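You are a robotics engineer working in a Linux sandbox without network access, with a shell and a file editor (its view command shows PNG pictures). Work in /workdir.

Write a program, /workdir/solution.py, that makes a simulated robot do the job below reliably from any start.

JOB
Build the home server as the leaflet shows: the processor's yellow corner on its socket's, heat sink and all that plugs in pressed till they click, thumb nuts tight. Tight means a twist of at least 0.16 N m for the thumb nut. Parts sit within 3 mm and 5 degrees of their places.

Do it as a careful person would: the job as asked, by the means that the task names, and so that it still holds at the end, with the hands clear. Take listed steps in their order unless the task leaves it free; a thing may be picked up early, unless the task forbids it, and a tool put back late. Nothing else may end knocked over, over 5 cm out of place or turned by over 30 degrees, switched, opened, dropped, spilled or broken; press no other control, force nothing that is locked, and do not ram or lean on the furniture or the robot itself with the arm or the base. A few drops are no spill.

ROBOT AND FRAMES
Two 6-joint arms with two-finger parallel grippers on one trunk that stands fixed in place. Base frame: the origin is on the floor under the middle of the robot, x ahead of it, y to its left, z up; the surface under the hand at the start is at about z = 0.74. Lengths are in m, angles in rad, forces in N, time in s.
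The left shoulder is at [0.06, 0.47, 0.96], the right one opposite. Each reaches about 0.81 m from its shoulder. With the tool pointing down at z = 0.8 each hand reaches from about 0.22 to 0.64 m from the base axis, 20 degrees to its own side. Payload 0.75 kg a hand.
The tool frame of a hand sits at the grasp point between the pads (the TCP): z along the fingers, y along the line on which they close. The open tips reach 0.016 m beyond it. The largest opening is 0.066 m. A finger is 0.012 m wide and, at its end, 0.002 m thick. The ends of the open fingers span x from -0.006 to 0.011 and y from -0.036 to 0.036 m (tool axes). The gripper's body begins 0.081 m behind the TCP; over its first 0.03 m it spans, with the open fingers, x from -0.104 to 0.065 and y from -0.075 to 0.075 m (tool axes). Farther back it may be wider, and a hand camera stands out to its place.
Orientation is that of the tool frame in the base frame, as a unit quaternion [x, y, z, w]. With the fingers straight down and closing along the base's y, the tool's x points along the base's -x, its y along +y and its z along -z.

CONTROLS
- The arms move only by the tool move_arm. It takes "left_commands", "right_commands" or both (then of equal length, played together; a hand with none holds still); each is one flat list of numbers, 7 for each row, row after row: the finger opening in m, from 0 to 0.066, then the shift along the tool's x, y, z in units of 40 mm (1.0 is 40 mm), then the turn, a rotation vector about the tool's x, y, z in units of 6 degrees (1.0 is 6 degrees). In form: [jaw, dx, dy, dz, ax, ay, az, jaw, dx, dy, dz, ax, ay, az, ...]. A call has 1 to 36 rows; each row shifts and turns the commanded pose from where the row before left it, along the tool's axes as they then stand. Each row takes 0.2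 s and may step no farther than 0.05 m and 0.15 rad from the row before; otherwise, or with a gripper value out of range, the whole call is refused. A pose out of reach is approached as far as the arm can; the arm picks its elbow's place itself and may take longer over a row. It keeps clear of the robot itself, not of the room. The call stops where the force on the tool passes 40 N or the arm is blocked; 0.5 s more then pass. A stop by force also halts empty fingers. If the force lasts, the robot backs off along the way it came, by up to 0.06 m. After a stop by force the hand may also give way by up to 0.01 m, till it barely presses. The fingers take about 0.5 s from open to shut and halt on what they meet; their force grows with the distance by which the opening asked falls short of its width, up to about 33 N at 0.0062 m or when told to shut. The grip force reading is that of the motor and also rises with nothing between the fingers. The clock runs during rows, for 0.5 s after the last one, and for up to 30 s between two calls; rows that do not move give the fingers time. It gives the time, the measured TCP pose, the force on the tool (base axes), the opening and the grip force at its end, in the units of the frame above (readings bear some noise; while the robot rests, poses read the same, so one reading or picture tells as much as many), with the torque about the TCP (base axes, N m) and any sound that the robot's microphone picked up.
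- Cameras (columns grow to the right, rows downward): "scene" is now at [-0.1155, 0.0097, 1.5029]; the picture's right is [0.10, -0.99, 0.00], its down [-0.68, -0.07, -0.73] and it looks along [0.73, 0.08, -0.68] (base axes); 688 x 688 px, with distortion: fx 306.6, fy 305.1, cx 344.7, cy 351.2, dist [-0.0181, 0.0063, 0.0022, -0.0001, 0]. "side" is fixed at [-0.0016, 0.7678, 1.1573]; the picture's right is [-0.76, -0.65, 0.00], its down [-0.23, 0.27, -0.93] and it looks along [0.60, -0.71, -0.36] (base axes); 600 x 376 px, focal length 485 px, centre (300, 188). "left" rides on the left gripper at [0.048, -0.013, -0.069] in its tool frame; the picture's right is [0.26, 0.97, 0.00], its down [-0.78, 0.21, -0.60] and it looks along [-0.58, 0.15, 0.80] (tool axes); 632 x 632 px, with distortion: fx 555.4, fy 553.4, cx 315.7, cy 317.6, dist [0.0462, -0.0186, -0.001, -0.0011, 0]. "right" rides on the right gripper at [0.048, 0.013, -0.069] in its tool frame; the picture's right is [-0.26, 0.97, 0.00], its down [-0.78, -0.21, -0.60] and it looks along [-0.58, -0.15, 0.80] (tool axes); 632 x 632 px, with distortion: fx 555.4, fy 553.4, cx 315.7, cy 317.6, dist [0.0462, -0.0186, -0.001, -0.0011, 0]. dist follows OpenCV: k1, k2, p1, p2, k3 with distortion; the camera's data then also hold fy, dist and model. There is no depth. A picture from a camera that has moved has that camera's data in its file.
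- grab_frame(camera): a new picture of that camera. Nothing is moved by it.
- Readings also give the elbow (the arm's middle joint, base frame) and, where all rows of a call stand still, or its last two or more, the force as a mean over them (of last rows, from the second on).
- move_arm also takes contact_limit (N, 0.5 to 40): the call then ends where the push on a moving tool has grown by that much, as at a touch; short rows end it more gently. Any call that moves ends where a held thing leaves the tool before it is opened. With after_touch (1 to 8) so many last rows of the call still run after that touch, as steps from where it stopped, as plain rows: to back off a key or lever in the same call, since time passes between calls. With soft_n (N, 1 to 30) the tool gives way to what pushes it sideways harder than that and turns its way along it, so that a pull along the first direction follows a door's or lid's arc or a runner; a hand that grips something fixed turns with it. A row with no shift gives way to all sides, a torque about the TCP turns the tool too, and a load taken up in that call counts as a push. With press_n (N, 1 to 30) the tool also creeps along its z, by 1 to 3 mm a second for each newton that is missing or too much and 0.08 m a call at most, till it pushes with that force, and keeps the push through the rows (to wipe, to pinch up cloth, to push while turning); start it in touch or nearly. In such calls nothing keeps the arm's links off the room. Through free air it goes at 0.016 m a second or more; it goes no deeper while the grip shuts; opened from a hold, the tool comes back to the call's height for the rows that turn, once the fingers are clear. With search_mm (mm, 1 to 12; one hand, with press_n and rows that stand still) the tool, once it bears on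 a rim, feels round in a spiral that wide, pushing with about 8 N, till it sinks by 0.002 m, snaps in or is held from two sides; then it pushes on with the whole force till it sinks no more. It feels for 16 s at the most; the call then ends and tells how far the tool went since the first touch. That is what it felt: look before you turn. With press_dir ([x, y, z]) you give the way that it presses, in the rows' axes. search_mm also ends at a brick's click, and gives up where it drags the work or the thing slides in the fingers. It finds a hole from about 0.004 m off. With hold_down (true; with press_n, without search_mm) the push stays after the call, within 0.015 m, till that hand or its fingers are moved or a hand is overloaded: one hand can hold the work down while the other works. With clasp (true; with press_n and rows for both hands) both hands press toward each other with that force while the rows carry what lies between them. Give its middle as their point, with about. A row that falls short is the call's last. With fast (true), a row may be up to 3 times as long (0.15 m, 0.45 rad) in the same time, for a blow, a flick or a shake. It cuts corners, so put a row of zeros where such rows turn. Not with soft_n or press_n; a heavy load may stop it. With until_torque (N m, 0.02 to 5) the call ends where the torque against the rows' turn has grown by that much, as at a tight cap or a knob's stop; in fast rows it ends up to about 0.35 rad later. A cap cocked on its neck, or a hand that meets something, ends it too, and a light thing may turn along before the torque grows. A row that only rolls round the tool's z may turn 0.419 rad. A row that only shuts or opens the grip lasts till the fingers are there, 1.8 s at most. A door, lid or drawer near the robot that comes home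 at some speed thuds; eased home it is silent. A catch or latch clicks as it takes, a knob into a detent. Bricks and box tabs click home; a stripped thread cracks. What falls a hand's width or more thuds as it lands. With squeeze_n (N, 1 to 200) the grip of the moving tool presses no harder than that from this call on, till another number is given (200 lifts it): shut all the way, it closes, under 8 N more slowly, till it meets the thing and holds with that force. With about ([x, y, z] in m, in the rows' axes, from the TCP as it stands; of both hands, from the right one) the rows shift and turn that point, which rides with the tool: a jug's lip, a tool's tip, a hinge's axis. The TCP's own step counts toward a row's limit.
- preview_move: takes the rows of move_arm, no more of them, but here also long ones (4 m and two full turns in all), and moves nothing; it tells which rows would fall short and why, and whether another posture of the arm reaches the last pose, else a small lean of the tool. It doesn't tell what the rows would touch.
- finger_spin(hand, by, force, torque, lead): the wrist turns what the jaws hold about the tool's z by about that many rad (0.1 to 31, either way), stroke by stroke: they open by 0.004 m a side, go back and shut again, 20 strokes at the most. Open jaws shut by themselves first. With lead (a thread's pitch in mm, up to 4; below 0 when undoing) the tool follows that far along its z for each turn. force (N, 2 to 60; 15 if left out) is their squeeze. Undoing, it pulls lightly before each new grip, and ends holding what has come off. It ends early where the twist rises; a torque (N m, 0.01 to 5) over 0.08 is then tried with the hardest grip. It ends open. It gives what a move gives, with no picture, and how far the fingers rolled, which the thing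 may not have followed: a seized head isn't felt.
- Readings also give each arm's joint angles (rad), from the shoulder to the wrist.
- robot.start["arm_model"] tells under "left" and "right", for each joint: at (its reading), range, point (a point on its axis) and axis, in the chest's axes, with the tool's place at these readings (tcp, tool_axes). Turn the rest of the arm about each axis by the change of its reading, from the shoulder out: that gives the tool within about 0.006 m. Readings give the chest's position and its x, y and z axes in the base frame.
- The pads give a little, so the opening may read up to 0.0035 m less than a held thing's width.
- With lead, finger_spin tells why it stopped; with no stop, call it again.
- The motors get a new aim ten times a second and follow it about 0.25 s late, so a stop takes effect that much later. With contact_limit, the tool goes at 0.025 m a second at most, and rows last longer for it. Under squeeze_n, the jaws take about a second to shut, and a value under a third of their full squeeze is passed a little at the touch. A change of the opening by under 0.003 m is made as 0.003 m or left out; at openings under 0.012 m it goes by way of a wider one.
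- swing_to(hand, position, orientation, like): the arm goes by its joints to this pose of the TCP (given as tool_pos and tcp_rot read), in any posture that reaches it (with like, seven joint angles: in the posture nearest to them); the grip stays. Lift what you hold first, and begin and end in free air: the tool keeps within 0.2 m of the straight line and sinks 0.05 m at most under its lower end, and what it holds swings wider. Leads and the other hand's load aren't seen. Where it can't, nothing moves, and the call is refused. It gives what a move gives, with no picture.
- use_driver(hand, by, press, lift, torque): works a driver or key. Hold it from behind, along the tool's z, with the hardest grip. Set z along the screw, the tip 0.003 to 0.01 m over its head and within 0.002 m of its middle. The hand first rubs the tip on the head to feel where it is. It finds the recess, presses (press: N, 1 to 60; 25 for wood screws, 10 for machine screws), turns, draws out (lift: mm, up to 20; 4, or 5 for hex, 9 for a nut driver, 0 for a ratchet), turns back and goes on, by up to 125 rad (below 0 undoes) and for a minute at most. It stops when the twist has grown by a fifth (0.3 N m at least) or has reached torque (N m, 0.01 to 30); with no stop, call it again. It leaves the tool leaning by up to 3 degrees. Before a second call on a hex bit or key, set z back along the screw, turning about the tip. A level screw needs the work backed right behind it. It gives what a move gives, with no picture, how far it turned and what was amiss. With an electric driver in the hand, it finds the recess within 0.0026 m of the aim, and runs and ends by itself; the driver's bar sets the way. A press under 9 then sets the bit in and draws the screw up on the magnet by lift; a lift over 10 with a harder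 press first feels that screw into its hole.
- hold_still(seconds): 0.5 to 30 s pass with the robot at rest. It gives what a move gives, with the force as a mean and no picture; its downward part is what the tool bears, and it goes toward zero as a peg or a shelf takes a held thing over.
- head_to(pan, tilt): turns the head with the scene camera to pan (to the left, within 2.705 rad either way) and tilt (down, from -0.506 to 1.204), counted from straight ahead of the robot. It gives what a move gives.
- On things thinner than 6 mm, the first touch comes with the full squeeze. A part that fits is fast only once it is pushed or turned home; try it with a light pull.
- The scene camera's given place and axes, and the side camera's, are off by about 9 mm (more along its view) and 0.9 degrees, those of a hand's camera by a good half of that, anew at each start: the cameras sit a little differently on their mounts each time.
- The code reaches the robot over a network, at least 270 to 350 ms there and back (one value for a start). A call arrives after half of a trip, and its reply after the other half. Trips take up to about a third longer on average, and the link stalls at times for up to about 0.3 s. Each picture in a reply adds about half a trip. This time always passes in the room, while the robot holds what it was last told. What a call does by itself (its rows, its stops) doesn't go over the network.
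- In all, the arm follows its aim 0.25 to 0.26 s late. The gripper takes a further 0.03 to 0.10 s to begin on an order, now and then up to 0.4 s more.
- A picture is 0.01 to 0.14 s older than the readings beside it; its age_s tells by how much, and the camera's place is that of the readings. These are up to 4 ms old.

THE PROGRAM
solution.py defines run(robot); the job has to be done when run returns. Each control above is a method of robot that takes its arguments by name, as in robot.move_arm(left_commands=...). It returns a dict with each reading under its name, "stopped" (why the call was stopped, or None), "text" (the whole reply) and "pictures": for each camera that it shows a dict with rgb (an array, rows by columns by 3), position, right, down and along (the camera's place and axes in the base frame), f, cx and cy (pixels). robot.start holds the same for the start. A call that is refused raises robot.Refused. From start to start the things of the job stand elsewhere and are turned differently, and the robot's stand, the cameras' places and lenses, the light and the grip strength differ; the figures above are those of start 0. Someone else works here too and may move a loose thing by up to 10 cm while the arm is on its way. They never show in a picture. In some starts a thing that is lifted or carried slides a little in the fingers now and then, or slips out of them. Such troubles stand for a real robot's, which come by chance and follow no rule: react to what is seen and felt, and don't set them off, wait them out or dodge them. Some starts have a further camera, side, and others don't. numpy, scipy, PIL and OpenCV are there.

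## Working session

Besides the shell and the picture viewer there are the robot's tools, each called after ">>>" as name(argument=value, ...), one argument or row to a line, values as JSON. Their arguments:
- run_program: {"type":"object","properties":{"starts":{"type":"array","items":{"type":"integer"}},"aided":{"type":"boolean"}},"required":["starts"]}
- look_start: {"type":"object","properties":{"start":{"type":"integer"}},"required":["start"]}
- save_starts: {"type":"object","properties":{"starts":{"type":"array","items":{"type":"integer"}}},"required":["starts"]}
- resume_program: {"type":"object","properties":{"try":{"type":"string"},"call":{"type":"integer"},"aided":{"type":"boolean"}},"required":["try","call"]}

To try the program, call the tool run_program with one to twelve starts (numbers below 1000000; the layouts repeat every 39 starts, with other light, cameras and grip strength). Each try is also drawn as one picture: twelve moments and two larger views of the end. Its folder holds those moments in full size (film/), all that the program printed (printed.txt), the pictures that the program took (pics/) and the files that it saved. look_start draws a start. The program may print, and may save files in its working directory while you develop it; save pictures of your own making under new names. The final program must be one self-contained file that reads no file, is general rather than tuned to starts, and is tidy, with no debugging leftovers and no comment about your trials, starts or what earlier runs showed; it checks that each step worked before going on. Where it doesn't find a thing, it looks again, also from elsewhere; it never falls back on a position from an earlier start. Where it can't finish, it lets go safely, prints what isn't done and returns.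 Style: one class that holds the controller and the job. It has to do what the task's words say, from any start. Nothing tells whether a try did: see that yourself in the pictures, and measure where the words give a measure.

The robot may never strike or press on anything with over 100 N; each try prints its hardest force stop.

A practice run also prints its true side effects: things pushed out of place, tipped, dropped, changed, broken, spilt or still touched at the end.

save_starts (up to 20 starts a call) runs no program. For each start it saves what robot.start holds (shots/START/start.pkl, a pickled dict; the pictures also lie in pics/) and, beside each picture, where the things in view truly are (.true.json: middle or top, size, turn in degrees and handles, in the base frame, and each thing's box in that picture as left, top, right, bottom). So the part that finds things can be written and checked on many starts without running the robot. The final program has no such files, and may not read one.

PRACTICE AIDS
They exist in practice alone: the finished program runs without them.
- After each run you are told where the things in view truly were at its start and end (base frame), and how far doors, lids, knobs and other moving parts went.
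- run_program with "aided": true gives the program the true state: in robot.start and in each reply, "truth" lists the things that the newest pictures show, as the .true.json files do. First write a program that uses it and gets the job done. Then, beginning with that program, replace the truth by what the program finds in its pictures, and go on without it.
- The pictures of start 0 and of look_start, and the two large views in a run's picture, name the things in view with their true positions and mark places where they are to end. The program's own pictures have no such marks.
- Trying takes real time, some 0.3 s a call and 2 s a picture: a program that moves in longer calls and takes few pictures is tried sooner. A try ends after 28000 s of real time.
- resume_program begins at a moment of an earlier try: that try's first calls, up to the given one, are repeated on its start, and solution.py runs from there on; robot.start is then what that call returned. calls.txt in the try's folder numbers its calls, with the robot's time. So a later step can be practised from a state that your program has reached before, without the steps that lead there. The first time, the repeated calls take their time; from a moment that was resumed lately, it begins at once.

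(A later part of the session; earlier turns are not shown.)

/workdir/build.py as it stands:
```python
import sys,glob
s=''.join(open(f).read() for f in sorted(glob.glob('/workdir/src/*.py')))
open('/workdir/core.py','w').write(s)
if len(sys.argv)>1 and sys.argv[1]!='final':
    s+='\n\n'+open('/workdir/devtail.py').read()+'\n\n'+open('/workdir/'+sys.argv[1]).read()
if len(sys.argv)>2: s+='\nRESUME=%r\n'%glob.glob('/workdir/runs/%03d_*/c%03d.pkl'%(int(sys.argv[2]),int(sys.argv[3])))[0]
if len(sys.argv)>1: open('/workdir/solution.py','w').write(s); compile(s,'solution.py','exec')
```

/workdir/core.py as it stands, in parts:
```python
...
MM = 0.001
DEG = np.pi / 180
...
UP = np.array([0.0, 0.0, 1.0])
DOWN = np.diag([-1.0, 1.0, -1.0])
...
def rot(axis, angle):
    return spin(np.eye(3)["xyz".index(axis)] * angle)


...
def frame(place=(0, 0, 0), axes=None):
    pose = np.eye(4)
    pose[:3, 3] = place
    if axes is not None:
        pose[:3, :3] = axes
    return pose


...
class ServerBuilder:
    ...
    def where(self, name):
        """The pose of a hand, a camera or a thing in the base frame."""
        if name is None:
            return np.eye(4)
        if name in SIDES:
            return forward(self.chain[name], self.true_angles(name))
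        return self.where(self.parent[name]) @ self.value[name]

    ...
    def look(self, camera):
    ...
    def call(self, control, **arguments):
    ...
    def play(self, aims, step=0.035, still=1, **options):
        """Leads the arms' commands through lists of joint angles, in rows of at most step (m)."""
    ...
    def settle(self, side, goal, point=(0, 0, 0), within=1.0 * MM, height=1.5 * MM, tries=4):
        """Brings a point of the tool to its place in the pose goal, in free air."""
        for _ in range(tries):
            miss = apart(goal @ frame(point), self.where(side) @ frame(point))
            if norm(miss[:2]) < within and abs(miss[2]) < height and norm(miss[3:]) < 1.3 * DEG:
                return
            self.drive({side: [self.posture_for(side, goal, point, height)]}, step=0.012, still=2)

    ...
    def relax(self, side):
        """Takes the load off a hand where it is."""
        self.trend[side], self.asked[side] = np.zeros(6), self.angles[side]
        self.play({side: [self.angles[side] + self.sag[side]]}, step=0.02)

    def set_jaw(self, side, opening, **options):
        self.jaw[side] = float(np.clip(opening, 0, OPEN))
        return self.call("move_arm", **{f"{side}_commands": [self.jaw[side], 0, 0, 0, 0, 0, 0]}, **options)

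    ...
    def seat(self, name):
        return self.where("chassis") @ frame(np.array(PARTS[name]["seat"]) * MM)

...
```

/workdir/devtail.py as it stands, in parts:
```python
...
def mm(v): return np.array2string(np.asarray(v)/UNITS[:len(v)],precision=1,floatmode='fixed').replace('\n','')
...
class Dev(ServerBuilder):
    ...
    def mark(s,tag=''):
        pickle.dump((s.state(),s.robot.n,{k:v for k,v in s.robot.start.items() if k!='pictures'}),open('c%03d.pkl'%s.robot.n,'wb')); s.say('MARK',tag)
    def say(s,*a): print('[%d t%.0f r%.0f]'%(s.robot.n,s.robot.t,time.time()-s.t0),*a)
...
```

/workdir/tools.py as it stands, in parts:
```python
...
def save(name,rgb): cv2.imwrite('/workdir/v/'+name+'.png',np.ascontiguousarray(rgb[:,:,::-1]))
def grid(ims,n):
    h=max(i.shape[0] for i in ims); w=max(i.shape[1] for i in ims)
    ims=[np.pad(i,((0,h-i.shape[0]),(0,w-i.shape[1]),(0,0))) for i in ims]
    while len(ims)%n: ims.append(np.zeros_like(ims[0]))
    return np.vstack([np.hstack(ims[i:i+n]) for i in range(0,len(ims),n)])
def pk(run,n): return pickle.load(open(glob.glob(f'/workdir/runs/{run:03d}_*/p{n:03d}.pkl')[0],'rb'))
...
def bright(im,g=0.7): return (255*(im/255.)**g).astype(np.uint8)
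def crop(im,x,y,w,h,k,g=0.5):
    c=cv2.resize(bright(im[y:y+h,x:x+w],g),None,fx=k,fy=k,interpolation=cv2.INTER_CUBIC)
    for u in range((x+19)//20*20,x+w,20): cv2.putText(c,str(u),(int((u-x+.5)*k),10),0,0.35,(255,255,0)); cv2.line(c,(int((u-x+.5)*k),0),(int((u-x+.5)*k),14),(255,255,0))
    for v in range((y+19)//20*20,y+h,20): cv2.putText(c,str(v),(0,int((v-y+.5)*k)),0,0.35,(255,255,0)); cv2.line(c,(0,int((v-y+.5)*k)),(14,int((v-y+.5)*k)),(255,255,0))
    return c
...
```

View /workdir/v/a.png

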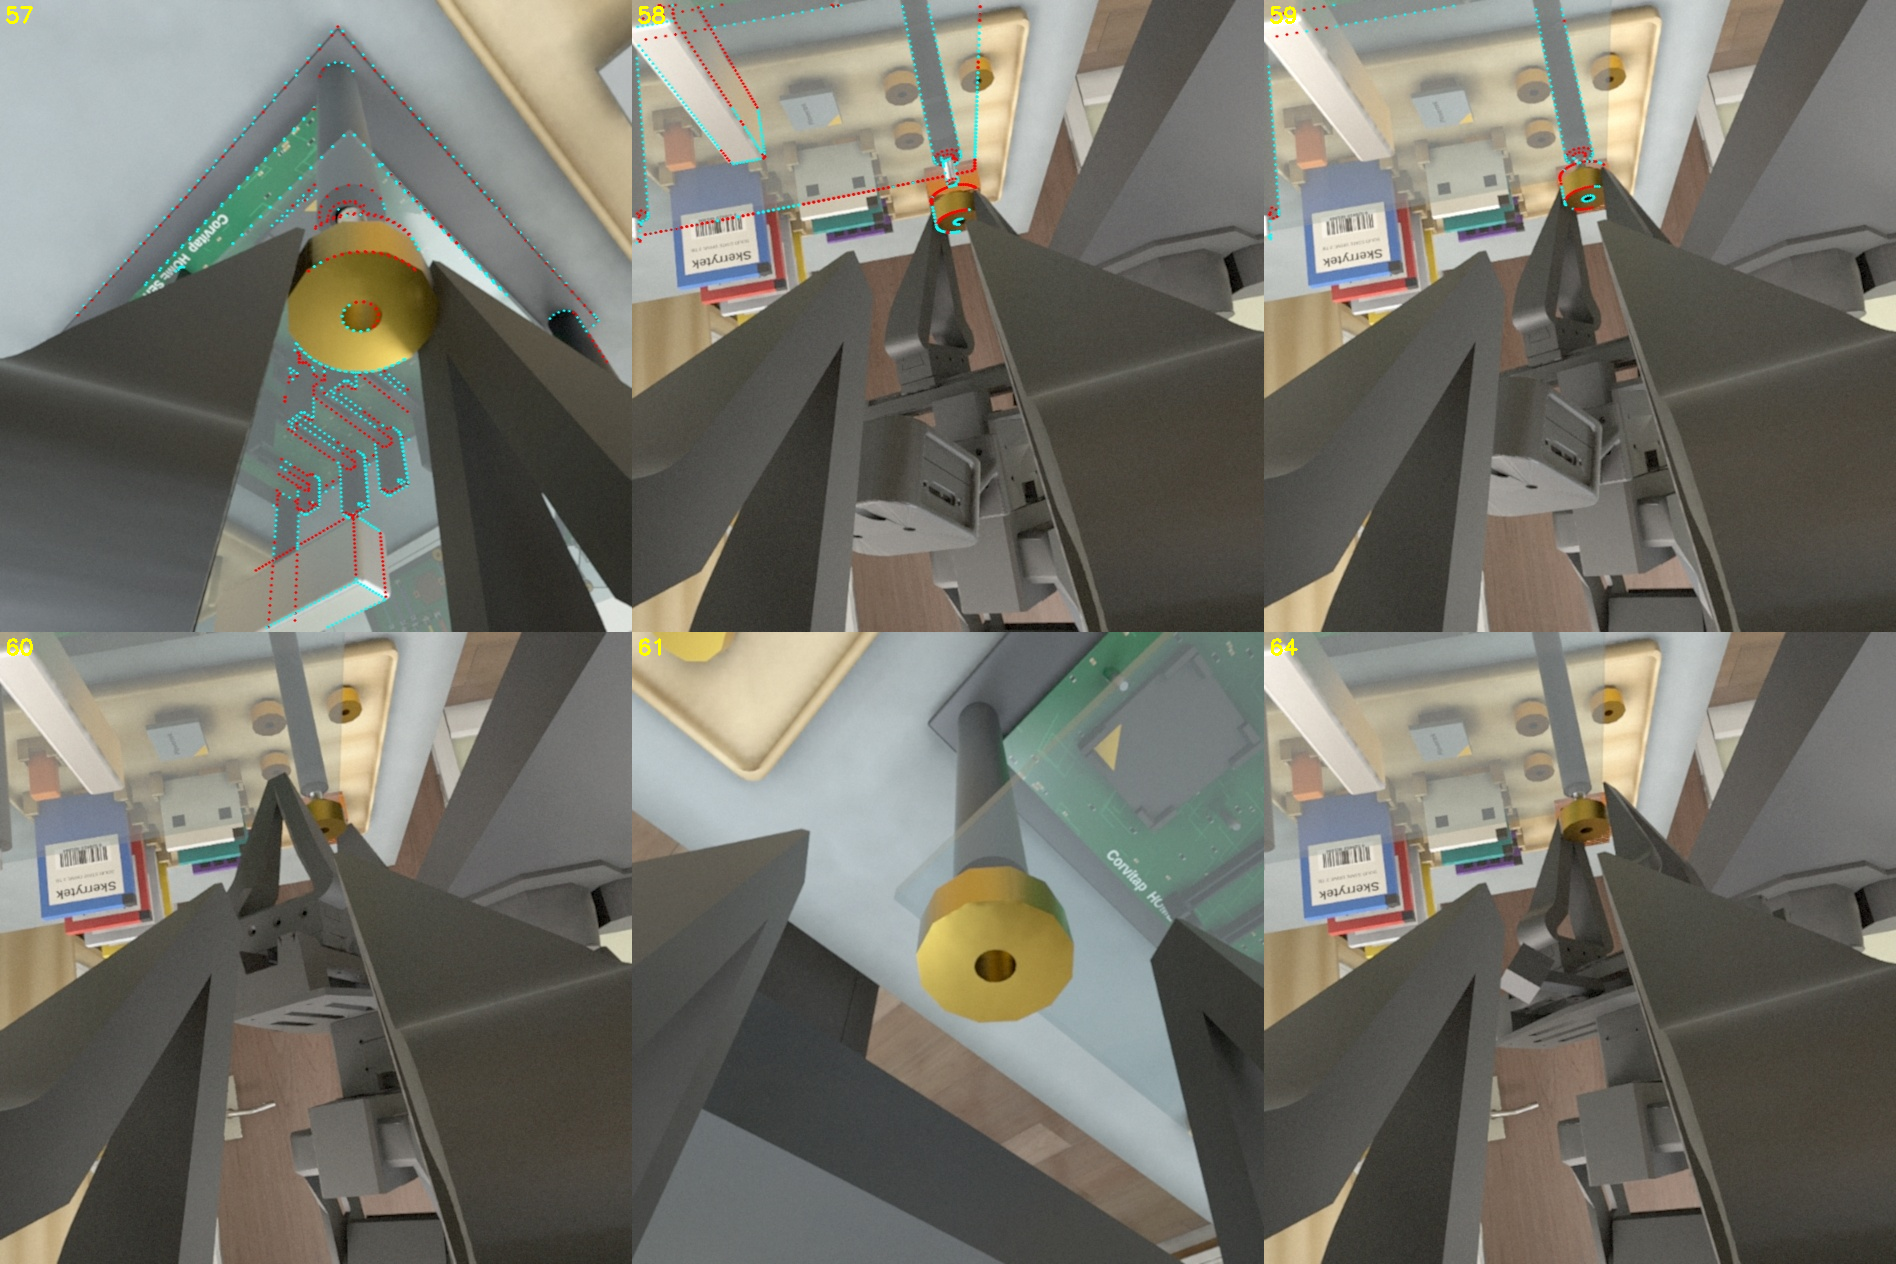

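```bash
cd /workdir && python3 - <<'EOF'
from tools import *
import core
from core import *
np.set_printoptions(suppress=True,precision=2)
for n in range(54,66):
    pic,st,T=pk(20,n); print(n,[(t['name'],t['centre']) for t in T if 'nut' in t['name']], len(T))
ims=[]
for n in (58,59,60,62,64):
    pic,st,T=pk(20,n); ims.append(crop(pic['rgb'],270,130,100,110,4))
save('a',grid(ims,5))
EOF
```

```text
54 [] 16
55 [] 16
56 [] 16
57 [] 16
58 [] 16
59 [] 16
60 [] 16
61 [] 16
62 [] 16
63 [] 16
64 [] 16
65 [] 16
```

View /workdir/v/a.png

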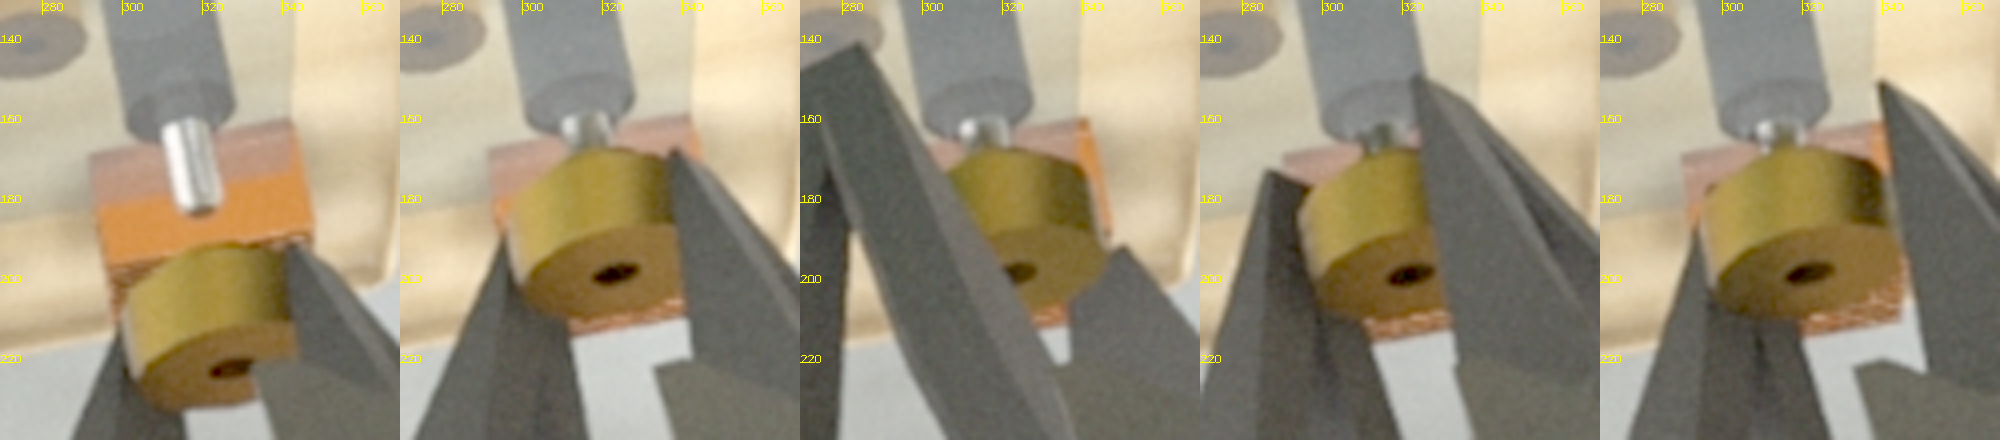

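```bash
cd /workdir && cat > e8.py <<'EOF'
def experiment(d):
    side='left'; name='thumb nut 3'
    def rep(tag,r):
        d.say(tag,'q6 %.3f aim %.3f'%(d.angles[side][5],d.aim[side][5]),'Mz',r['left_moment'][2],'F',r['left_force'],'gap %.1f'%(d.gap[side]*1e3),mm(d.where(side)[:3,3]-d.seat(name)[:3,3]))
    print(d.chain[side]['limits'][5], d.chain[side]['axis'][5], d.chain[side]['tool'][:3,2])
    rep('start',d.play({side:[d.aim[side]]}))
    sign=np.sign(d.chain[side]['axis'][5]@d.chain[side]['tool'][:3,2]); print('sign',sign)
    def roll(by,**k):
        n=int(abs(by)/k.pop('step',0.1))+1
        r=d.call('move_arm',left_commands=[d.jaw[side],0,0,0,0,0,by/n/(6*DEG)]*n,**k)
        d.aim[side]=d.aim[side]+np.r_[0,0,0,0,0,sign*by]
        if r['stopped']: d.aim[side][5]=d.angles[side][5]
        return r
    for k in range(8):
        if d.angles[side][5]*sign>2.5: break
        r=roll(0.5,until_torque=0.3); rep('roll',r)
        if r['stopped']: break
    d.look('right'); d.look('left')
    d.mark('rolled')
EOF
python3 build.py e8.py 20 208
```

```text
(no output)
```

>>> resume_program(
  try="020_start35",
  call=208,
  aided=true,
)

```text
start 35: the program ran to its end; ended at 453 s after 8 calls; force stops 0; side effects: server nut is still touched; picture: runs/021_start35/film.png
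truly, at the start (base frame, m): server chassis middle [0.404, -0.019, 0.81], turned -89.0 degrees; processor middle [0.4, 0.17, 0.758], turned -90.0 degrees; spacer tube middle [0.505, -0.212, 0.803], turned -90.0 degrees; spacer tube middle [0.505, -0.272, 0.803], turned -90.0 degrees; spacer tube middle [0.505, -0.332, 0.803], turned -90.0 degrees; spacer tube middle [0.506, -0.392, 0.803], turned -90.0 degrees; clear cover middle [0.357, -0.302, 0.771], turned -90.0 degrees; heat sink middle [0.3, 0.325, 0.759], turned -90.0 degrees; memory module middle [0.4, 0.35, 0.762], turned -90.0 degrees; memory module middle [0.4, 0.31, 0.762], turned -90.0 degrees; boot stick middle [0.495, 0.17, 0.765], turned -90.0 degrees; network card middle [0.4, 0.27, 0.775], turned -90.0 degrees; controller card middle [0.4, 0.23, 0.777], turned -90.0 degrees; red drive middle [0.495, 0.27, 0.797], turned -90.0 degrees; yellow drive middle [0.495, 0.35, 0.797], turned -90.0 degrees; blue drive middle [0.495, 0.23, 0.797], turned -90.0 degrees
truly, at the end (base frame, m): server chassis middle [0.404, -0.019, 0.81], turned -89.0 degrees; processor middle [0.4, 0.17, 0.758], turned -90.0 degrees; spacer tube middle [0.484, 0.084, 0.807], turned 1.0 degrees; spacer tube middle [0.488, -0.12, 0.807], turned -107.0 degrees; spacer tube middle [0.321, 0.081, 0.807], turned -76.0 degrees; spacer tube middle [0.324, -0.122, 0.807], turned -18.0 degrees; clear cover middle [0.404, -0.02, 0.879], turned -89.0 degrees; heat sink middle [0.3, 0.325, 0.759], turned -90.0 degrees; memory module middle [0.4, 0.35, 0.762], turned -90.0 degrees; memory module middle [0.4, 0.31, 0.762], turned -90.0 degrees; boot stick middle [0.495, 0.17, 0.765], turned -90.0 degrees; network card middle [0.4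, 0.27, 0.775], turned -90.0 degrees; controller card middle [0.4, 0.23, 0.777], turned -90.0 degrees; red drive middle [0.495, 0.27, 0.797], turned -90.0 degrees; yellow drive middle [0.495, 0.35, 0.797], turned -90.0 degrees; blue drive middle [0.495, 0.23, 0.797], turned -90.0 degrees
[-3.  3.] [-0.9  0.3  0.2] [ 0.9 -0.3 -0.2]
[209 t441 r2] start q6 -0.099 aim -0.099 Mz 0.07 F [7.8, -11.6, 0.0] gap 23.0 [-0.0 -0.9 25.0]
sign -1.0
[210 t443 r4] roll q6 -0.590 aim -0.599 Mz 0.14 F [0.8, -4.0, -4.1] gap 23.0 [-0.5 -0.9 24.9]
[211 t445 r7] roll q6 -1.089 aim -1.099 Mz 0.11 F [4.3, -7.5, -2.3] gap 23.0 [-0.9 -0.8 24.9]
[212 t447 r10] roll q6 -1.590 aim -1.599 Mz 0.18 F [0.6, -3.7, -1.8] gap 22.8 [-1.4 -0.1 25.1]
[213 t450 r12] roll q6 -2.087 aim -2.099 Mz 0.13 F [5.0, -9.8, 0.6] gap 22.8 [-1.5  0.3 25.0]
[214 t452 r15] roll q6 -2.587 aim -2.599 Mz 0.15 F [3.9, -6.1, -1.2] gap 22.8 [-1.5  0.4 24.7]
[216 t452 r18] MARK rolled
[216 t452 r18] end
```

```bash
cd /workdir && cat > e8.py <<'EOF'
def experiment(d):
    side='left'; name='thumb nut 3'
    def rep(tag,r):
        d.say(tag,'q6 %.3f lag %.3f'%(d.angles[side][5],d.aim[side][5]-d.angles[side][5]),'Mz',r['left_moment'][2],'F',r['left_force'],'gap %.1f'%(d.gap[side]*1e3),r['left_grip_force'],mm(d.where(side)[:3,3]-d.seat(name)[:3,3]))
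    def roll(to,step=0.4,**k):
        by=d.aim[side][5]-to; n=int(abs(by)/step)+1
        r=d.call('move_arm',left_commands=[d.jaw[side],0,0,0,0,0,by/n/(6*DEG)]*n,**k)
        d.aim[side]=np.r_[d.aim[side][:5],d.angles[side][5] if r['stopped'] else to]
        return r
    for k in range(4):
        d.set_jaw(side,0.034); rep('back',roll(2.9)); 
        d.look('right'); d.look('left')
        rep('shut',d.set_jaw(side,0.021)); rep('fwd',roll(-2.9))
    d.look('right'); d.look('left')
    d.mark('rolled')
EOF
python3 build.py e8.py 21 216
```

```text
(no output)
```

>>> resume_program(
  try="021_start35",
  call=216,
  aided=true,
)

```text
start 35: the program ran to its end; ended at 501 s after 26 calls; force stops 0; side effects: server nut is still touched; picture: runs/022_start35/film.png
truly, at the start (base frame, m): server chassis middle [0.404, -0.019, 0.81], turned -89.0 degrees; processor middle [0.4, 0.17, 0.758], turned -90.0 degrees; spacer tube middle [0.505, -0.212, 0.803], turned -90.0 degrees; spacer tube middle [0.505, -0.272, 0.803], turned -90.0 degrees; spacer tube middle [0.505, -0.332, 0.803], turned -90.0 degrees; spacer tube middle [0.506, -0.392, 0.803], turned -90.0 degrees; clear cover middle [0.357, -0.302, 0.771], turned -90.0 degrees; heat sink middle [0.3, 0.325, 0.759], turned -90.0 degrees; memory module middle [0.4, 0.35, 0.762], turned -90.0 degrees; memory module middle [0.4, 0.31, 0.762], turned -90.0 degrees; boot stick middle [0.495, 0.17, 0.765], turned -90.0 degrees; network card middle [0.4, 0.27, 0.775], turned -90.0 degrees; controller card middle [0.4, 0.23, 0.777], turned -90.0 degrees; red drive middle [0.495, 0.27, 0.797], turned -90.0 degrees; yellow drive middle [0.495, 0.35, 0.797], turned -90.0 degrees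; blue drive middle [0.495, 0.23, 0.797], turned -90.0 degrees
truly, at the end (base frame, m): server chassis middle [0.404, -0.018, 0.81], turned -89.0 degrees; processor middle [0.4, 0.17, 0.758], turned -90.0 degrees; spacer tube middle [0.484, 0.085, 0.807], turned 1.0 degrees; spacer tube middle [0.487, -0.12, 0.807], turned -107.0 degrees; spacer tube middle [0.321, 0.082, 0.807], turned -76.0 degrees; spacer tube middle [0.323, -0.121, 0.807], turned -18.0 degrees; clear cover middle [0.403, -0.019, 0.879], turned -89.0 degrees; heat sink middle [0.3, 0.325, 0.759], turned -90.0 degrees; memory module middle [0.4, 0.35, 0.762], turned -90.0 degrees; memory module middle [0.4, 0.31, 0.762], turned -90.0 degrees; boot stick middle [0.495, 0.17, 0.765], turned -90.0 degrees; network card middle [0.4, 0.27, 0.775], turned -90.0 degrees; controller card middle [0.4, 0.23, 0.777], turned -90.0 degrees; red drive middle [0.495, 0.27, 0.797], turned -90.0 degrees; yellow drive middle [0.495, 0.35, 0.797], turned -90.0 degrees; blue drive middle [0.495, 0.23, 0.797], turned -90.0 degrees
[218 t458 r3] back q6 2.889 lag 0.011 Mz -0.07 F [-1.9, 2.0, -1.2] gap 33.8 0.1 [-1.5  2.1 24.6]
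[221 t461 r6] shut q6 2.899 lag 0.001 Mz -0.19 F [2.8, -4.4, 0.0] gap 24.1 12.9 [-1.4  2.2 24.8]
[222 t465 r10] fwd q6 -2.887 lag -0.013 Mz 0.11 F [1.2, -2.7, 0.5] gap 23.3 10.3 [-1.2  0.4 25.1]
[224 t470 r13] back q6 2.896 lag 0.004 Mz -0.13 F [2.2, -2.4, -0.7] gap 34.3 0.0 [-1.1  1.5 25.2]
[227 t473 r16] shut q6 2.899 lag 0.001 Mz -0.22 F [4.6, -4.5, -0.2] gap 23.8 12.8 [-1.4  2.0 25.2]
[228 t477 r21] fwd q6 -2.882 lag -0.018 Mz 0.05 F [0.5, -2.4, 0.2] gap 23.4 11.0 [-2.6  1.9 25.1]
[230 t482 r23] back q6 2.890 lag 0.010 Mz -0.13 F [2.8, -4.2, -0.1] gap 34.4 0.1 [-0.8  1.8 25.4]
[233 t484 r25] shut q6 2.901 lag -0.001 Mz -0.11 F [1.0, 0.3, 0.2] gap 23.8 12.8 [-1.0  1.8 25.5]
[234 t488 r30] fwd q6 -2.887 lag -0.013 Mz 0.17 F [-1.6, 1.8, 0.4] gap 23.4 11.2 [-2.1  1.8 25.2]
[236 t493 r32] back q6 2.892 lag 0.008 Mz -0.06 F [3.4, -5.9, 0.0] gap 34.4 0.1 [-1.2  0.8 25.4]
[239 t496 r35] shut q6 2.901 lag -0.001 Mz 0.0 F [0.1, -0.5, 0.0] gap 23.8 12.8 [-1.0  1.6 25.5]
[240 t500 r40] fwd q6 -2.885 lag -0.015 Mz 0.14 F [1.6, -1.3, -0.1] gap 23.4 11.5 [-1.8  2.0 25.5]
[242 t500 r42] MARK rolled
[242 t500 r42] end
```

```bash
cd /workdir && ls runs/022_start35/p0* && python3 - <<'EOF'
from tools import *
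import glob
ns=sorted(int(f[-7:-4]) for f in glob.glob('runs/022_start35/p0*.pkl'))
ims=[crop(pk(22,n)[0]['rgb'],270,130,100,110,3.6) for n in ns[0::2]]
im2=[cv2.resize(bright(pk(22,n)[0]['rgb'][130:430,220:520]),(360,360)) for n in ns[1::2]]
save('a',grid(ims+im2,5))
EOF
```

```text
runs/022_start35/p062.pkl
runs/022_start35/p063.pkl
runs/022_start35/p064.pkl
runs/022_start35/p065.pkl
runs/022_start35/p066.pkl
runs/022_start35/p067.pkl
runs/022_start35/p068.pkl
runs/022_start35/p069.pkl
runs/022_start35/p070.pkl
runs/022_start35/p071.pkl
```

View /workdir/v/a.png

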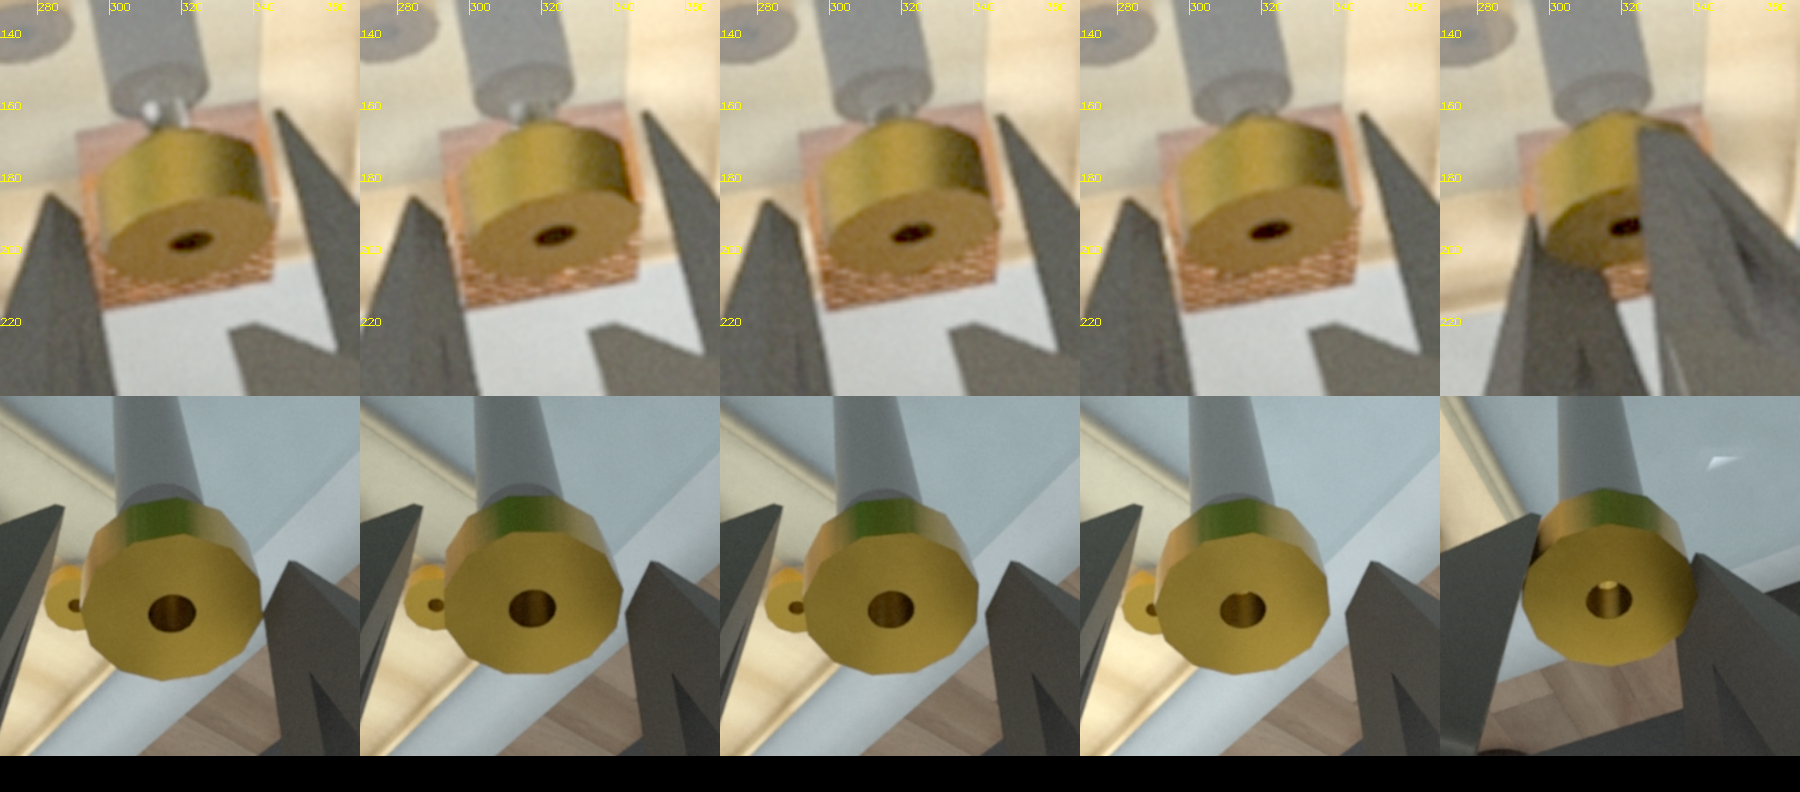

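```bash
cd /workdir && cat > e8.py <<'EOF'
def experiment(d):
    side='left'; name='thumb nut 3'
    def rep(tag,r):
        d.say(tag,'q6 %.3f lag %.3f'%(d.angles[side][5],d.aim[side][5]-d.angles[side][5]),'Mz',r['left_moment'][2],'F',r['left_force'],'gap %.1f'%(d.gap[side]*1e3),r['left_grip_force'],mm(d.where(side)[:3,3]-d.seat(name)[:3,3]))
    def roll(to,step=0.4,**k):
        by=d.aim[side][5]-to; n=int(abs(by)/step)+1
        r=d.call('move_arm',left_commands=[d.jaw[side],0,0,0,0,0,by/n/(6*DEG)]*n,**k)
        d.aim[side]=np.r_[d.aim[side][:5],d.angles[side][5] if r['stopped'] else to]
        return r
    for k in range(8):
        d.set_jaw(side,0.034); roll(2.9)
        d.look('right'); d.mark()
        d.set_jaw(side,0.022); r=roll(-2.9,until_torque=0.15); rep('fwd',r)
        if r['stopped']: break
    d.look('right'); d.look('left')
    d.mark('rolled')
EOF
python3 build.py e8.py 22 242
```

```text
(no output)
```

>>> resume_program(
  try="022_start35",
  call=242,
  aided=true,
)

```text
start 35: the program ran to its end; ended at 540 s after 17 calls; force stops 0; side effects: server nut is still touched; picture: runs/023_start35/film.png
truly, at the start (base frame, m): server chassis middle [0.404, -0.019, 0.81], turned -89.0 degrees; processor middle [0.4, 0.17, 0.758], turned -90.0 degrees; spacer tube middle [0.505, -0.212, 0.803], turned -90.0 degrees; spacer tube middle [0.505, -0.272, 0.803], turned -90.0 degrees; spacer tube middle [0.505, -0.332, 0.803], turned -90.0 degrees; spacer tube middle [0.506, -0.392, 0.803], turned -90.0 degrees; clear cover middle [0.357, -0.302, 0.771], turned -90.0 degrees; heat sink middle [0.3, 0.325, 0.759], turned -90.0 degrees; memory module middle [0.4, 0.35, 0.762], turned -90.0 degrees; memory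 module middle [0.4, 0.31, 0.762], turned -90.0 degrees; boot stick middle [0.495, 0.17, 0.765], turned -90.0 degrees; network card middle [0.4, 0.27, 0.775], turned -90.0 degrees; controller card middle [0.4, 0.23, 0.777], turned -90.0 degrees; red drive middle [0.495, 0.27, 0.797], turned -90.0 degrees; yellow drive middle [0.495, 0.35, 0.797], turned -90.0 degrees; blue drive middle [0.495, 0.23, 0.797], turned -90.0 degrees
truly, at the end (base frame, m): server chassis middle [0.404, -0.018, 0.81], turned -89.0 degrees; processor middle [0.4, 0.17, 0.758], turned -90.0 degrees; spacer tube middle [0.484, 0.085, 0.807], turned 1.0 degrees; spacer tube middle [0.487, -0.12, 0.807], turned -107.0 degrees; spacer tube middle [0.321, 0.082, 0.807], turned -76.0 degrees; spacer tube middle [0.323, -0.121, 0.807], turned -18.0 degrees; clear cover middle [0.403, -0.019, 0.879], turned -89.0 degrees; heat sink middle [0.3, 0.325, 0.759], turned -90.0 degrees; memory module middle [0.4, 0.35, 0.762], turned -90.0 degrees; memory module middle [0.4, 0.31, 0.762], turned -90.0 degrees; boot stick middle [0.495, 0.17, 0.765], turned -90.0 degrees; network card middle [0.4, 0.27, 0.775], turned -90.0 degrees; controller card middle [0.4, 0.23, 0.777], turned -90.0 degrees; red drive middle [0.495, 0.27, 0.797], turned -90.0 degrees; yellow drive middle [0.495, 0.35, 0.797], turned -90.0 degrees; blue drive middle [0.495, 0.23, 0.797], turned -90.0 degrees
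[245 t506 r4] MARK 
[247 t514 r11] fwd q6 -2.889 lag -0.011 Mz 0.19 F [-0.1, 0.6, -0.6] gap 23.5 7.8 [-1.5  1.8 25.8]
[250 t520 r14] MARK 
[252 t527 r22] fwd q6 -2.885 lag -0.015 Mz 0.21 F [-2.4, 3.2, -0.2] gap 23.5 6.8 [-1.6  1.8 25.9]
[255 t532 r26] MARK 
   !call 257 move_arm stopped in row 7 (left hand): the held thing left the tool; the commanded pose is now the measured one {'stopped in row 7 (left hand)': 'the held thing left the tool; the commanded pose is now the measured one'}
[257 t538 r30] fwd q6 0.482 lag 0.000 Mz -0.01 F [0.5, -0.6, -0.4] gap 22.0 2.5 [-7.5  4.0 25.4]
[259 t538 r33] MARK rolled
[259 t538 r33] end
```

```bash
cd /workdir && python3 - <<'EOF'
from tools import *
import glob
ns=sorted(int(f[-7:-4]) for f in glob.glob('runs/023_start35/p0*.pkl'))
ims=[crop(pk(23,n)[0]['rgb'],270,130,100,110,3.6) for n in ns[:-1]]
im2=[cv2.resize(bright(pk(23,n)[0]['rgb'][130:430,220:520]),(360,360)) for n in ns[-1:]]
save('a',grid(ims+im2,5))
EOF
```

```text
(no output)
```

View /workdir/v/a.png

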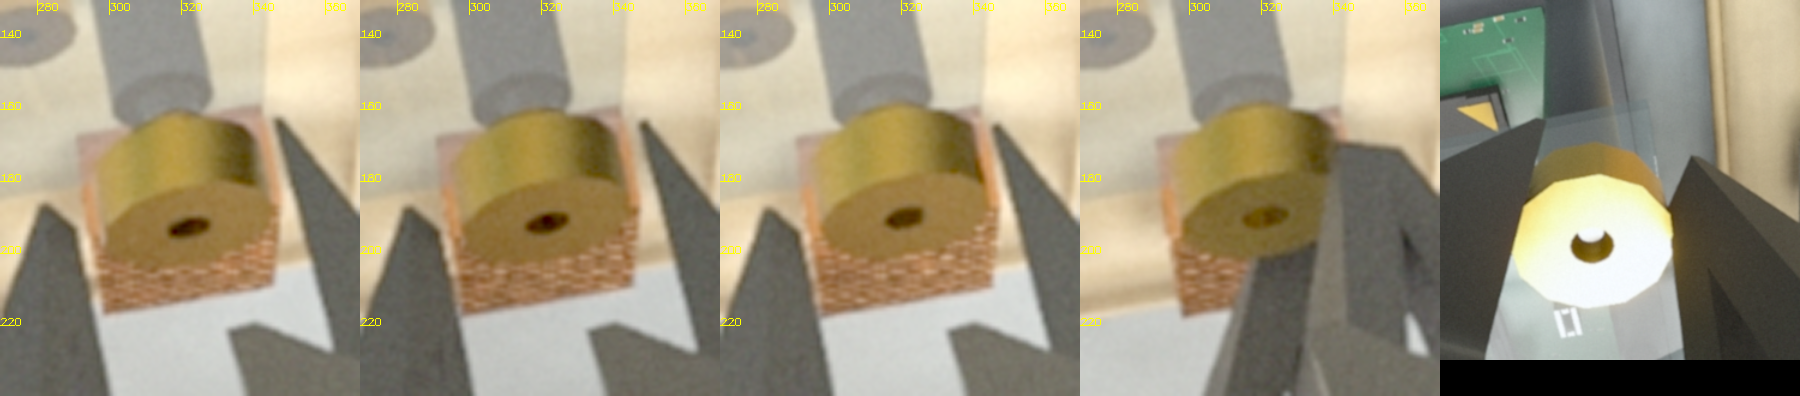

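```bash
cd /workdir && cat > e8.py <<'EOF'
def experiment(d):
    side='left'; name='thumb nut 3'
    def rep(tag,r):
        d.say(tag,'q6 %.3f lag %.3f'%(d.angles[side][5],d.aim[side][5]-d.angles[side][5]),'Mz',r['left_moment'][2],'F',r['left_force'],'gap %.1f'%(d.gap[side]*1e3),r['left_grip_force'],mm(d.where(side)[:3,3]-d.seat(name)[:3,3]))
    def roll(to,step=0.4,**k):
        by=d.aim[side][5]-to; n=int(abs(by)/step)+1
        r=d.call('move_arm',left_commands=[d.jaw[side],0,0,0,0,0,by/n/(6*DEG)]*n,**k)
        d.aim[side]=np.r_[d.aim[side][:5],d.angles[side][5] if r['stopped'] else to]
        return r
    d.relax(side)
    R=d.where(side)[:3,:3]; R=rot('z',np.arctan2(-R[1,0],-R[0,0]))@DOWN
    d.settle(side,frame(d.seat(name)[:3,3]+UP*0.020,R),height=0.8*MM)
    for k in range(5):
        if k: d.set_jaw(side,0.034); roll(2.9)
        d.look('right'); d.mark()
        d.set_jaw(side,0.021); r=roll(-2.9,until_torque=0.15); rep('fwd',r)
        if r['stopped']: break
    d.look('right'); d.look('left')
    d.mark('rolled')
EOF
python3 build.py e8.py 23 255
```

```text
(no output)
```

>>> resume_program(
  try="023_start35",
  call=255,
  aided=true,
)

```text
start 35: the program ran to its end; ended at 545 s after 8 calls; force stops 0; side effects: server cover is still touched; server nut is still touched; picture: runs/024_start35/film.png
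truly, at the start (base frame, m): server chassis middle [0.404, -0.019, 0.81], turned -89.0 degrees; processor middle [0.4, 0.17, 0.758], turned -90.0 degrees; spacer tube middle [0.505, -0.212, 0.803], turned -90.0 degrees; spacer tube middle [0.505, -0.272, 0.803], turned -90.0 degrees; spacer tube middle [0.505, -0.332, 0.803], turned -90.0 degrees; spacer tube middle [0.506, -0.392, 0.803], turned -90.0 degrees; clear cover middle [0.357, -0.302, 0.771], turned -90.0 degrees; heat sink middle [0.3, 0.325, 0.759], turned -90.0 degrees; memory module middle [0.4, 0.35, 0.762], turned -90.0 degrees; memory module middle [0.4, 0.31, 0.762], turned -90.0 degrees; boot stick middle [0.495, 0.17, 0.765], turned -90.0 degrees; network card middle [0.4, 0.27, 0.775], turned -90.0 degrees; controller card middle [0.4, 0.23, 0.777], turned -90.0 degrees; red drive middle [0.495, 0.27, 0.797], turned -90.0 degrees; yellow drive middle [0.495, 0.35, 0.797], turned -90.0 degrees; blue drive middle [0.495, 0.23, 0.797], turned -90.0 degrees
truly, at the end (base frame, m): server chassis middle [0.404, -0.018, 0.81], turned -89.0 degrees; processor middle [0.4, 0.17, 0.758], turned -90.0 degrees; spacer tube middle [0.484, 0.085, 0.807], turned 1.0 degrees; spacer tube middle [0.487, -0.12, 0.807], turned -107.0 degrees; spacer tube middle [0.321, 0.082, 0.807], turned -76.0 degrees; spacer tube middle [0.323, -0.121, 0.807], turned -18.0 degrees; clear cover middle [0.403, -0.019, 0.879], turned -89.0 degrees; heat sink middle [0.3, 0.325, 0.759], turned -90.0 degrees; memory module middle [0.4, 0.35, 0.762], turned -90.0 degrees; memory module middle [0.4, 0.31, 0.762], turned -90.0 degrees; boot stick middle [0.495, 0.17, 0.765], turned -90.0 degrees; network card middle [0.4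, 0.27, 0.775], turned -90.0 degrees; controller card middle [0.4, 0.23, 0.777], turned -90.0 degrees; red drive middle [0.495, 0.27, 0.797], turned -90.0 degrees; yellow drive middle [0.495, 0.35, 0.797], turned -90.0 degrees; blue drive middle [0.495, 0.23, 0.797], turned -90.0 degrees
[258 t537 r1]  settle 2 [ 1.1 -1.8 -5.9 -0.0 -1.3 -0.0] -> [ 0.2  0.6  0.1  0.4 -1.2 -0.1]
[259 t537 r2] MARK 
   !call 261 move_arm stopped in row 7 (left hand): the held thing left the tool; the commanded pose is now the measured one {'stopped in row 7 (left hand)': 'the held thing left the tool; the commanded pose is now the measured one'}
[261 t543 r8] fwd q6 0.405 lag 0.000 Mz -0.06 F [1.6, -1.2, 0.3] gap 21.8 3.8 [-7.5  5.0 16.7]
[263 t543 r11] MARK rolled
[263 t543 r11] end
```

```bash
cd /workdir && cat > e8.py <<'EOF'
def experiment(d):
    side='left'; name='thumb nut 3'
    def rep(tag,r):
        d.say(tag,'q6 %.3f lag %.3f'%(d.angles[side][5],d.aim[side][5]-d.angles[side][5]),'Mz',r['left_moment'][2],'gap %.1f'%(d.gap[side]*1e3),r['left_grip_force'],mm(d.where(side)[:3,3]-d.seat(name)[:3,3]))
    def roll(to,step=0.4,**k):
        by=d.aim[side][5]-to; n=int(abs(by)/step)+1
        r=d.call('move_arm',left_commands=[d.jaw[side],0,0,0,0,0,by/n/(6*DEG)]*n,**k)
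        d.aim[side]=np.r_[d.aim[side][:5],d.angles[side][5] if r['stopped'] else to]
        return r
    rep('shut',d.set_jaw(side,0.0)); rep('to',roll(2.0))
    for k in range(40):
        lag=d.angles[side][5]-d.aim[side][5]
        r=roll(d.aim[side][5]-(0.1 if lag<0.016 else 0.03)); rep('fwd',r)
        if r['stopped'] or r.get('heard') or lag>0.1: break
    d.look('right'); d.look('left')
    d.mark('rolled')
EOF
python3 build.py e8.py 24 259
```

```text
(no output)
```

>>> resume_program(
  try="024_start35",
  call=259,
  aided=true,
)

```text
start 35: the program ran to its end; ended at 584 s after 42 calls; force stops 0; side effects: server cover is still touched; picture: runs/025_start35/film.png
truly, at the start (base frame, m): server chassis middle [0.404, -0.019, 0.81], turned -89.0 degrees; processor middle [0.4, 0.17, 0.758], turned -90.0 degrees; spacer tube middle [0.505, -0.212, 0.803], turned -90.0 degrees; spacer tube middle [0.505, -0.272, 0.803], turned -90.0 degrees; spacer tube middle [0.505, -0.332, 0.803], turned -90.0 degrees; spacer tube middle [0.506, -0.392, 0.803], turned -90.0 degrees; clear cover middle [0.357, -0.302, 0.771], turned -90.0 degrees; heat sink middle [0.3, 0.325, 0.759], turned -90.0 degrees; memory module middle [0.4, 0.35, 0.762], turned -90.0 degrees; memory module middle [0.4, 0.31, 0.762], turned -90.0 degrees; boot stick middle [0.495, 0.17, 0.765], turned -90.0 degrees; network card middle [0.4, 0.27, 0.775], turned -90.0 degrees; controller card middle [0.4, 0.23, 0.777], turned -90.0 degrees; red drive middle [0.495, 0.27, 0.797], turned -90.0 degrees; yellow drive middle [0.495, 0.35, 0.797], turned -90.0 degrees; blue drive middle [0.495, 0.23, 0.797], turned -90.0 degrees
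truly, at the end (base frame, m): server chassis middle [0.409, -0.025, 0.81], turned -89.0 degrees; processor middle [0.4, 0.17, 0.758], turned -90.0 degrees; spacer tube middle [0.488, 0.079, 0.807], turned 1.0 degrees; spacer tube middle [0.492, -0.125, 0.807], turned -107.0 degrees; spacer tube middle [0.325, 0.075, 0.807], turned -76.0 degrees; spacer tube middle [0.328, -0.128, 0.807], turned -18.0 degrees; clear cover middle [0.408, -0.026, 0.879], turned -89.0 degrees; heat sink middle [0.3, 0.325, 0.759], turned -90.0 degrees; memory module middle [0.4, 0.35, 0.762], turned -90.0 degrees; memory module middle [0.4, 0.31, 0.762], turned -90.0 degrees; boot stick middle [0.495, 0.17, 0.765], turned -90.0 degrees; network card middle [0.4, 0.27, 0.775], turned -90.0 degrees; controller card middle [0.4, 0.23, 0.777], turned -90.0 degrees; red drive middle [0.495, 0.27, 0.797], turned -90.0 degrees; yellow drive middle [0.495, 0.35, 0.797], turned -90.0 degrees; blue drive middle [0.495, 0.23, 0.797], turned -90.0 degrees
0.49 gap 22.9 32.9 [-2.7 -0.1 18.9]
[272 t553 r15] fwd q6 1.342 lag -0.022 Mz 0.48 gap 22.9 32.4 [-2.7 -0.0 18.9]
[273 t554 r16] fwd q6 1.307 lag -0.017 Mz 0.48 gap 22.9 33.0 [-2.7 -0.0 18.8]
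[274 t555 r17] fwd q6 1.283 lag -0.023 Mz 0.49 gap 23.0 32.8 [-2.8  0.0 18.8]
[275 t556 r18] fwd q6 1.250 lag -0.020 Mz 0.48 gap 23.0 32.7 [-3.2  0.0 18.7]
[276 t557 r19] fwd q6 1.220 lag -0.020 Mz 0.53 gap 23.2 32.8 [-3.4  0.1 18.7]
[277 t558 r20] fwd q6 1.190 lag -0.020 Mz 0.54 gap 23.2 33.1 [-3.7  0.1 18.7]
[278 t560 r22] fwd q6 1.157 lag -0.017 Mz 0.44 gap 23.3 33.2 [-3.8 -0.1 18.8]
[279 t561 r23] fwd q6 1.126 lag -0.016 Mz 0.34 gap 23.2 32.9 [-4.1  0.0 18.8]
[280 t562 r24] fwd q6 1.093 lag -0.013 Mz 0.22 gap 23.0 33.3 [-4.6  0.2 18.8]
[281 t563 r26] fwd q6 0.998 lag -0.018 Mz 0.4 gap 22.6 33.3 [-5.7  0.3 18.7]
[282 t564 r27] fwd q6 0.967 lag -0.017 Mz 0.36 gap 22.3 33.4 [-6.1  0.5 18.7]
[283 t565 r28] fwd q6 0.937 lag -0.017 Mz 0.35 gap 22.2 33.2 [-6.3  1.0 18.7]
[284 t566 r29] fwd q6 0.906 lag -0.016 Mz 0.43 gap 22.1 33.1 [-6.6  1.2 18.6]
[285 t567 r30] fwd q6 0.874 lag -0.014 Mz 0.42 gap 22.0 33.2 [-6.9  1.3 18.4]
[286 t568 r31] fwd q6 0.780 lag -0.020 Mz 0.51 gap 22.3 33.0 [-7.4  1.8 18.3]
[287 t570 r32] fwd q6 0.738 lag -0.008 Mz 0.18 gap 22.0 32.9 [-7.5  2.1 18.4]
[288 t571 r33] fwd q6 0.646 lag -0.016 Mz 0.37 gap 21.7 32.9 [-7.8  2.6 18.2]
[289 t572 r34] fwd q6 0.618 lag -0.018 Mz 0.45 gap 21.4 33.2 [-7.9  3.0 18.3]
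[290 t573 r35] fwd q6 0.578 lag -0.008 Mz 0.2 gap 21.1 32.7 [-8.2  3.3 18.3]
[291 t574 r36] fwd q6 0.489 lag -0.019 Mz 0.31 gap 20.0 32.6 [-8.4  4.7 18.0]
[292 t575 r37] fwd q6 0.454 lag -0.014 Mz 0.34 gap 19.7 32.8 [-8.5  5.0 17.9]
[293 t576 r38] fwd q6 0.358 lag -0.018 Mz 0.43 gap 19.1 33.2 [-9.0  6.0 18.1]
[294 t577 r40] fwd q6 0.330 lag -0.020 Mz 0.49 gap 19.0 33.2 [-9.0  6.3 18.0]
[295 t578 r41] fwd q6 0.304 lag -0.024 Mz 0.54 gap 18.8 32.7 [-9.0  6.5 18.0]
[296 t580 r42] fwd q6 0.272 lag -0.022 Mz 0.56 gap 18.7 32.8 [-9.2  7.1 17.8]
[297 t581 r43] fwd q6 0.246 lag -0.026 Mz 0.54 gap 18.6 33.1 [-9.2  7.4 17.7]
[298 t582 r44] fwd q6 0.197 lag -0.007 Mz 0.08 gap 17.0 29.7 [-9.4  8.0 17.4]
   !call 299 move_arm stopped in row 1 (left hand): the held thing left the tool; the commanded pose is now the measured one {'stopped in row 1 (left hand)': 'the held thing left the tool; the commanded pose is now the measured one'}
[299 t583 r46] fwd q6 0.173 lag 0.000 Mz -0.08 gap 0.0 26.1 [-11.7   7.6  15.0]
[301 t583 r49] MARK rolled
[301 t583 r49] end
```

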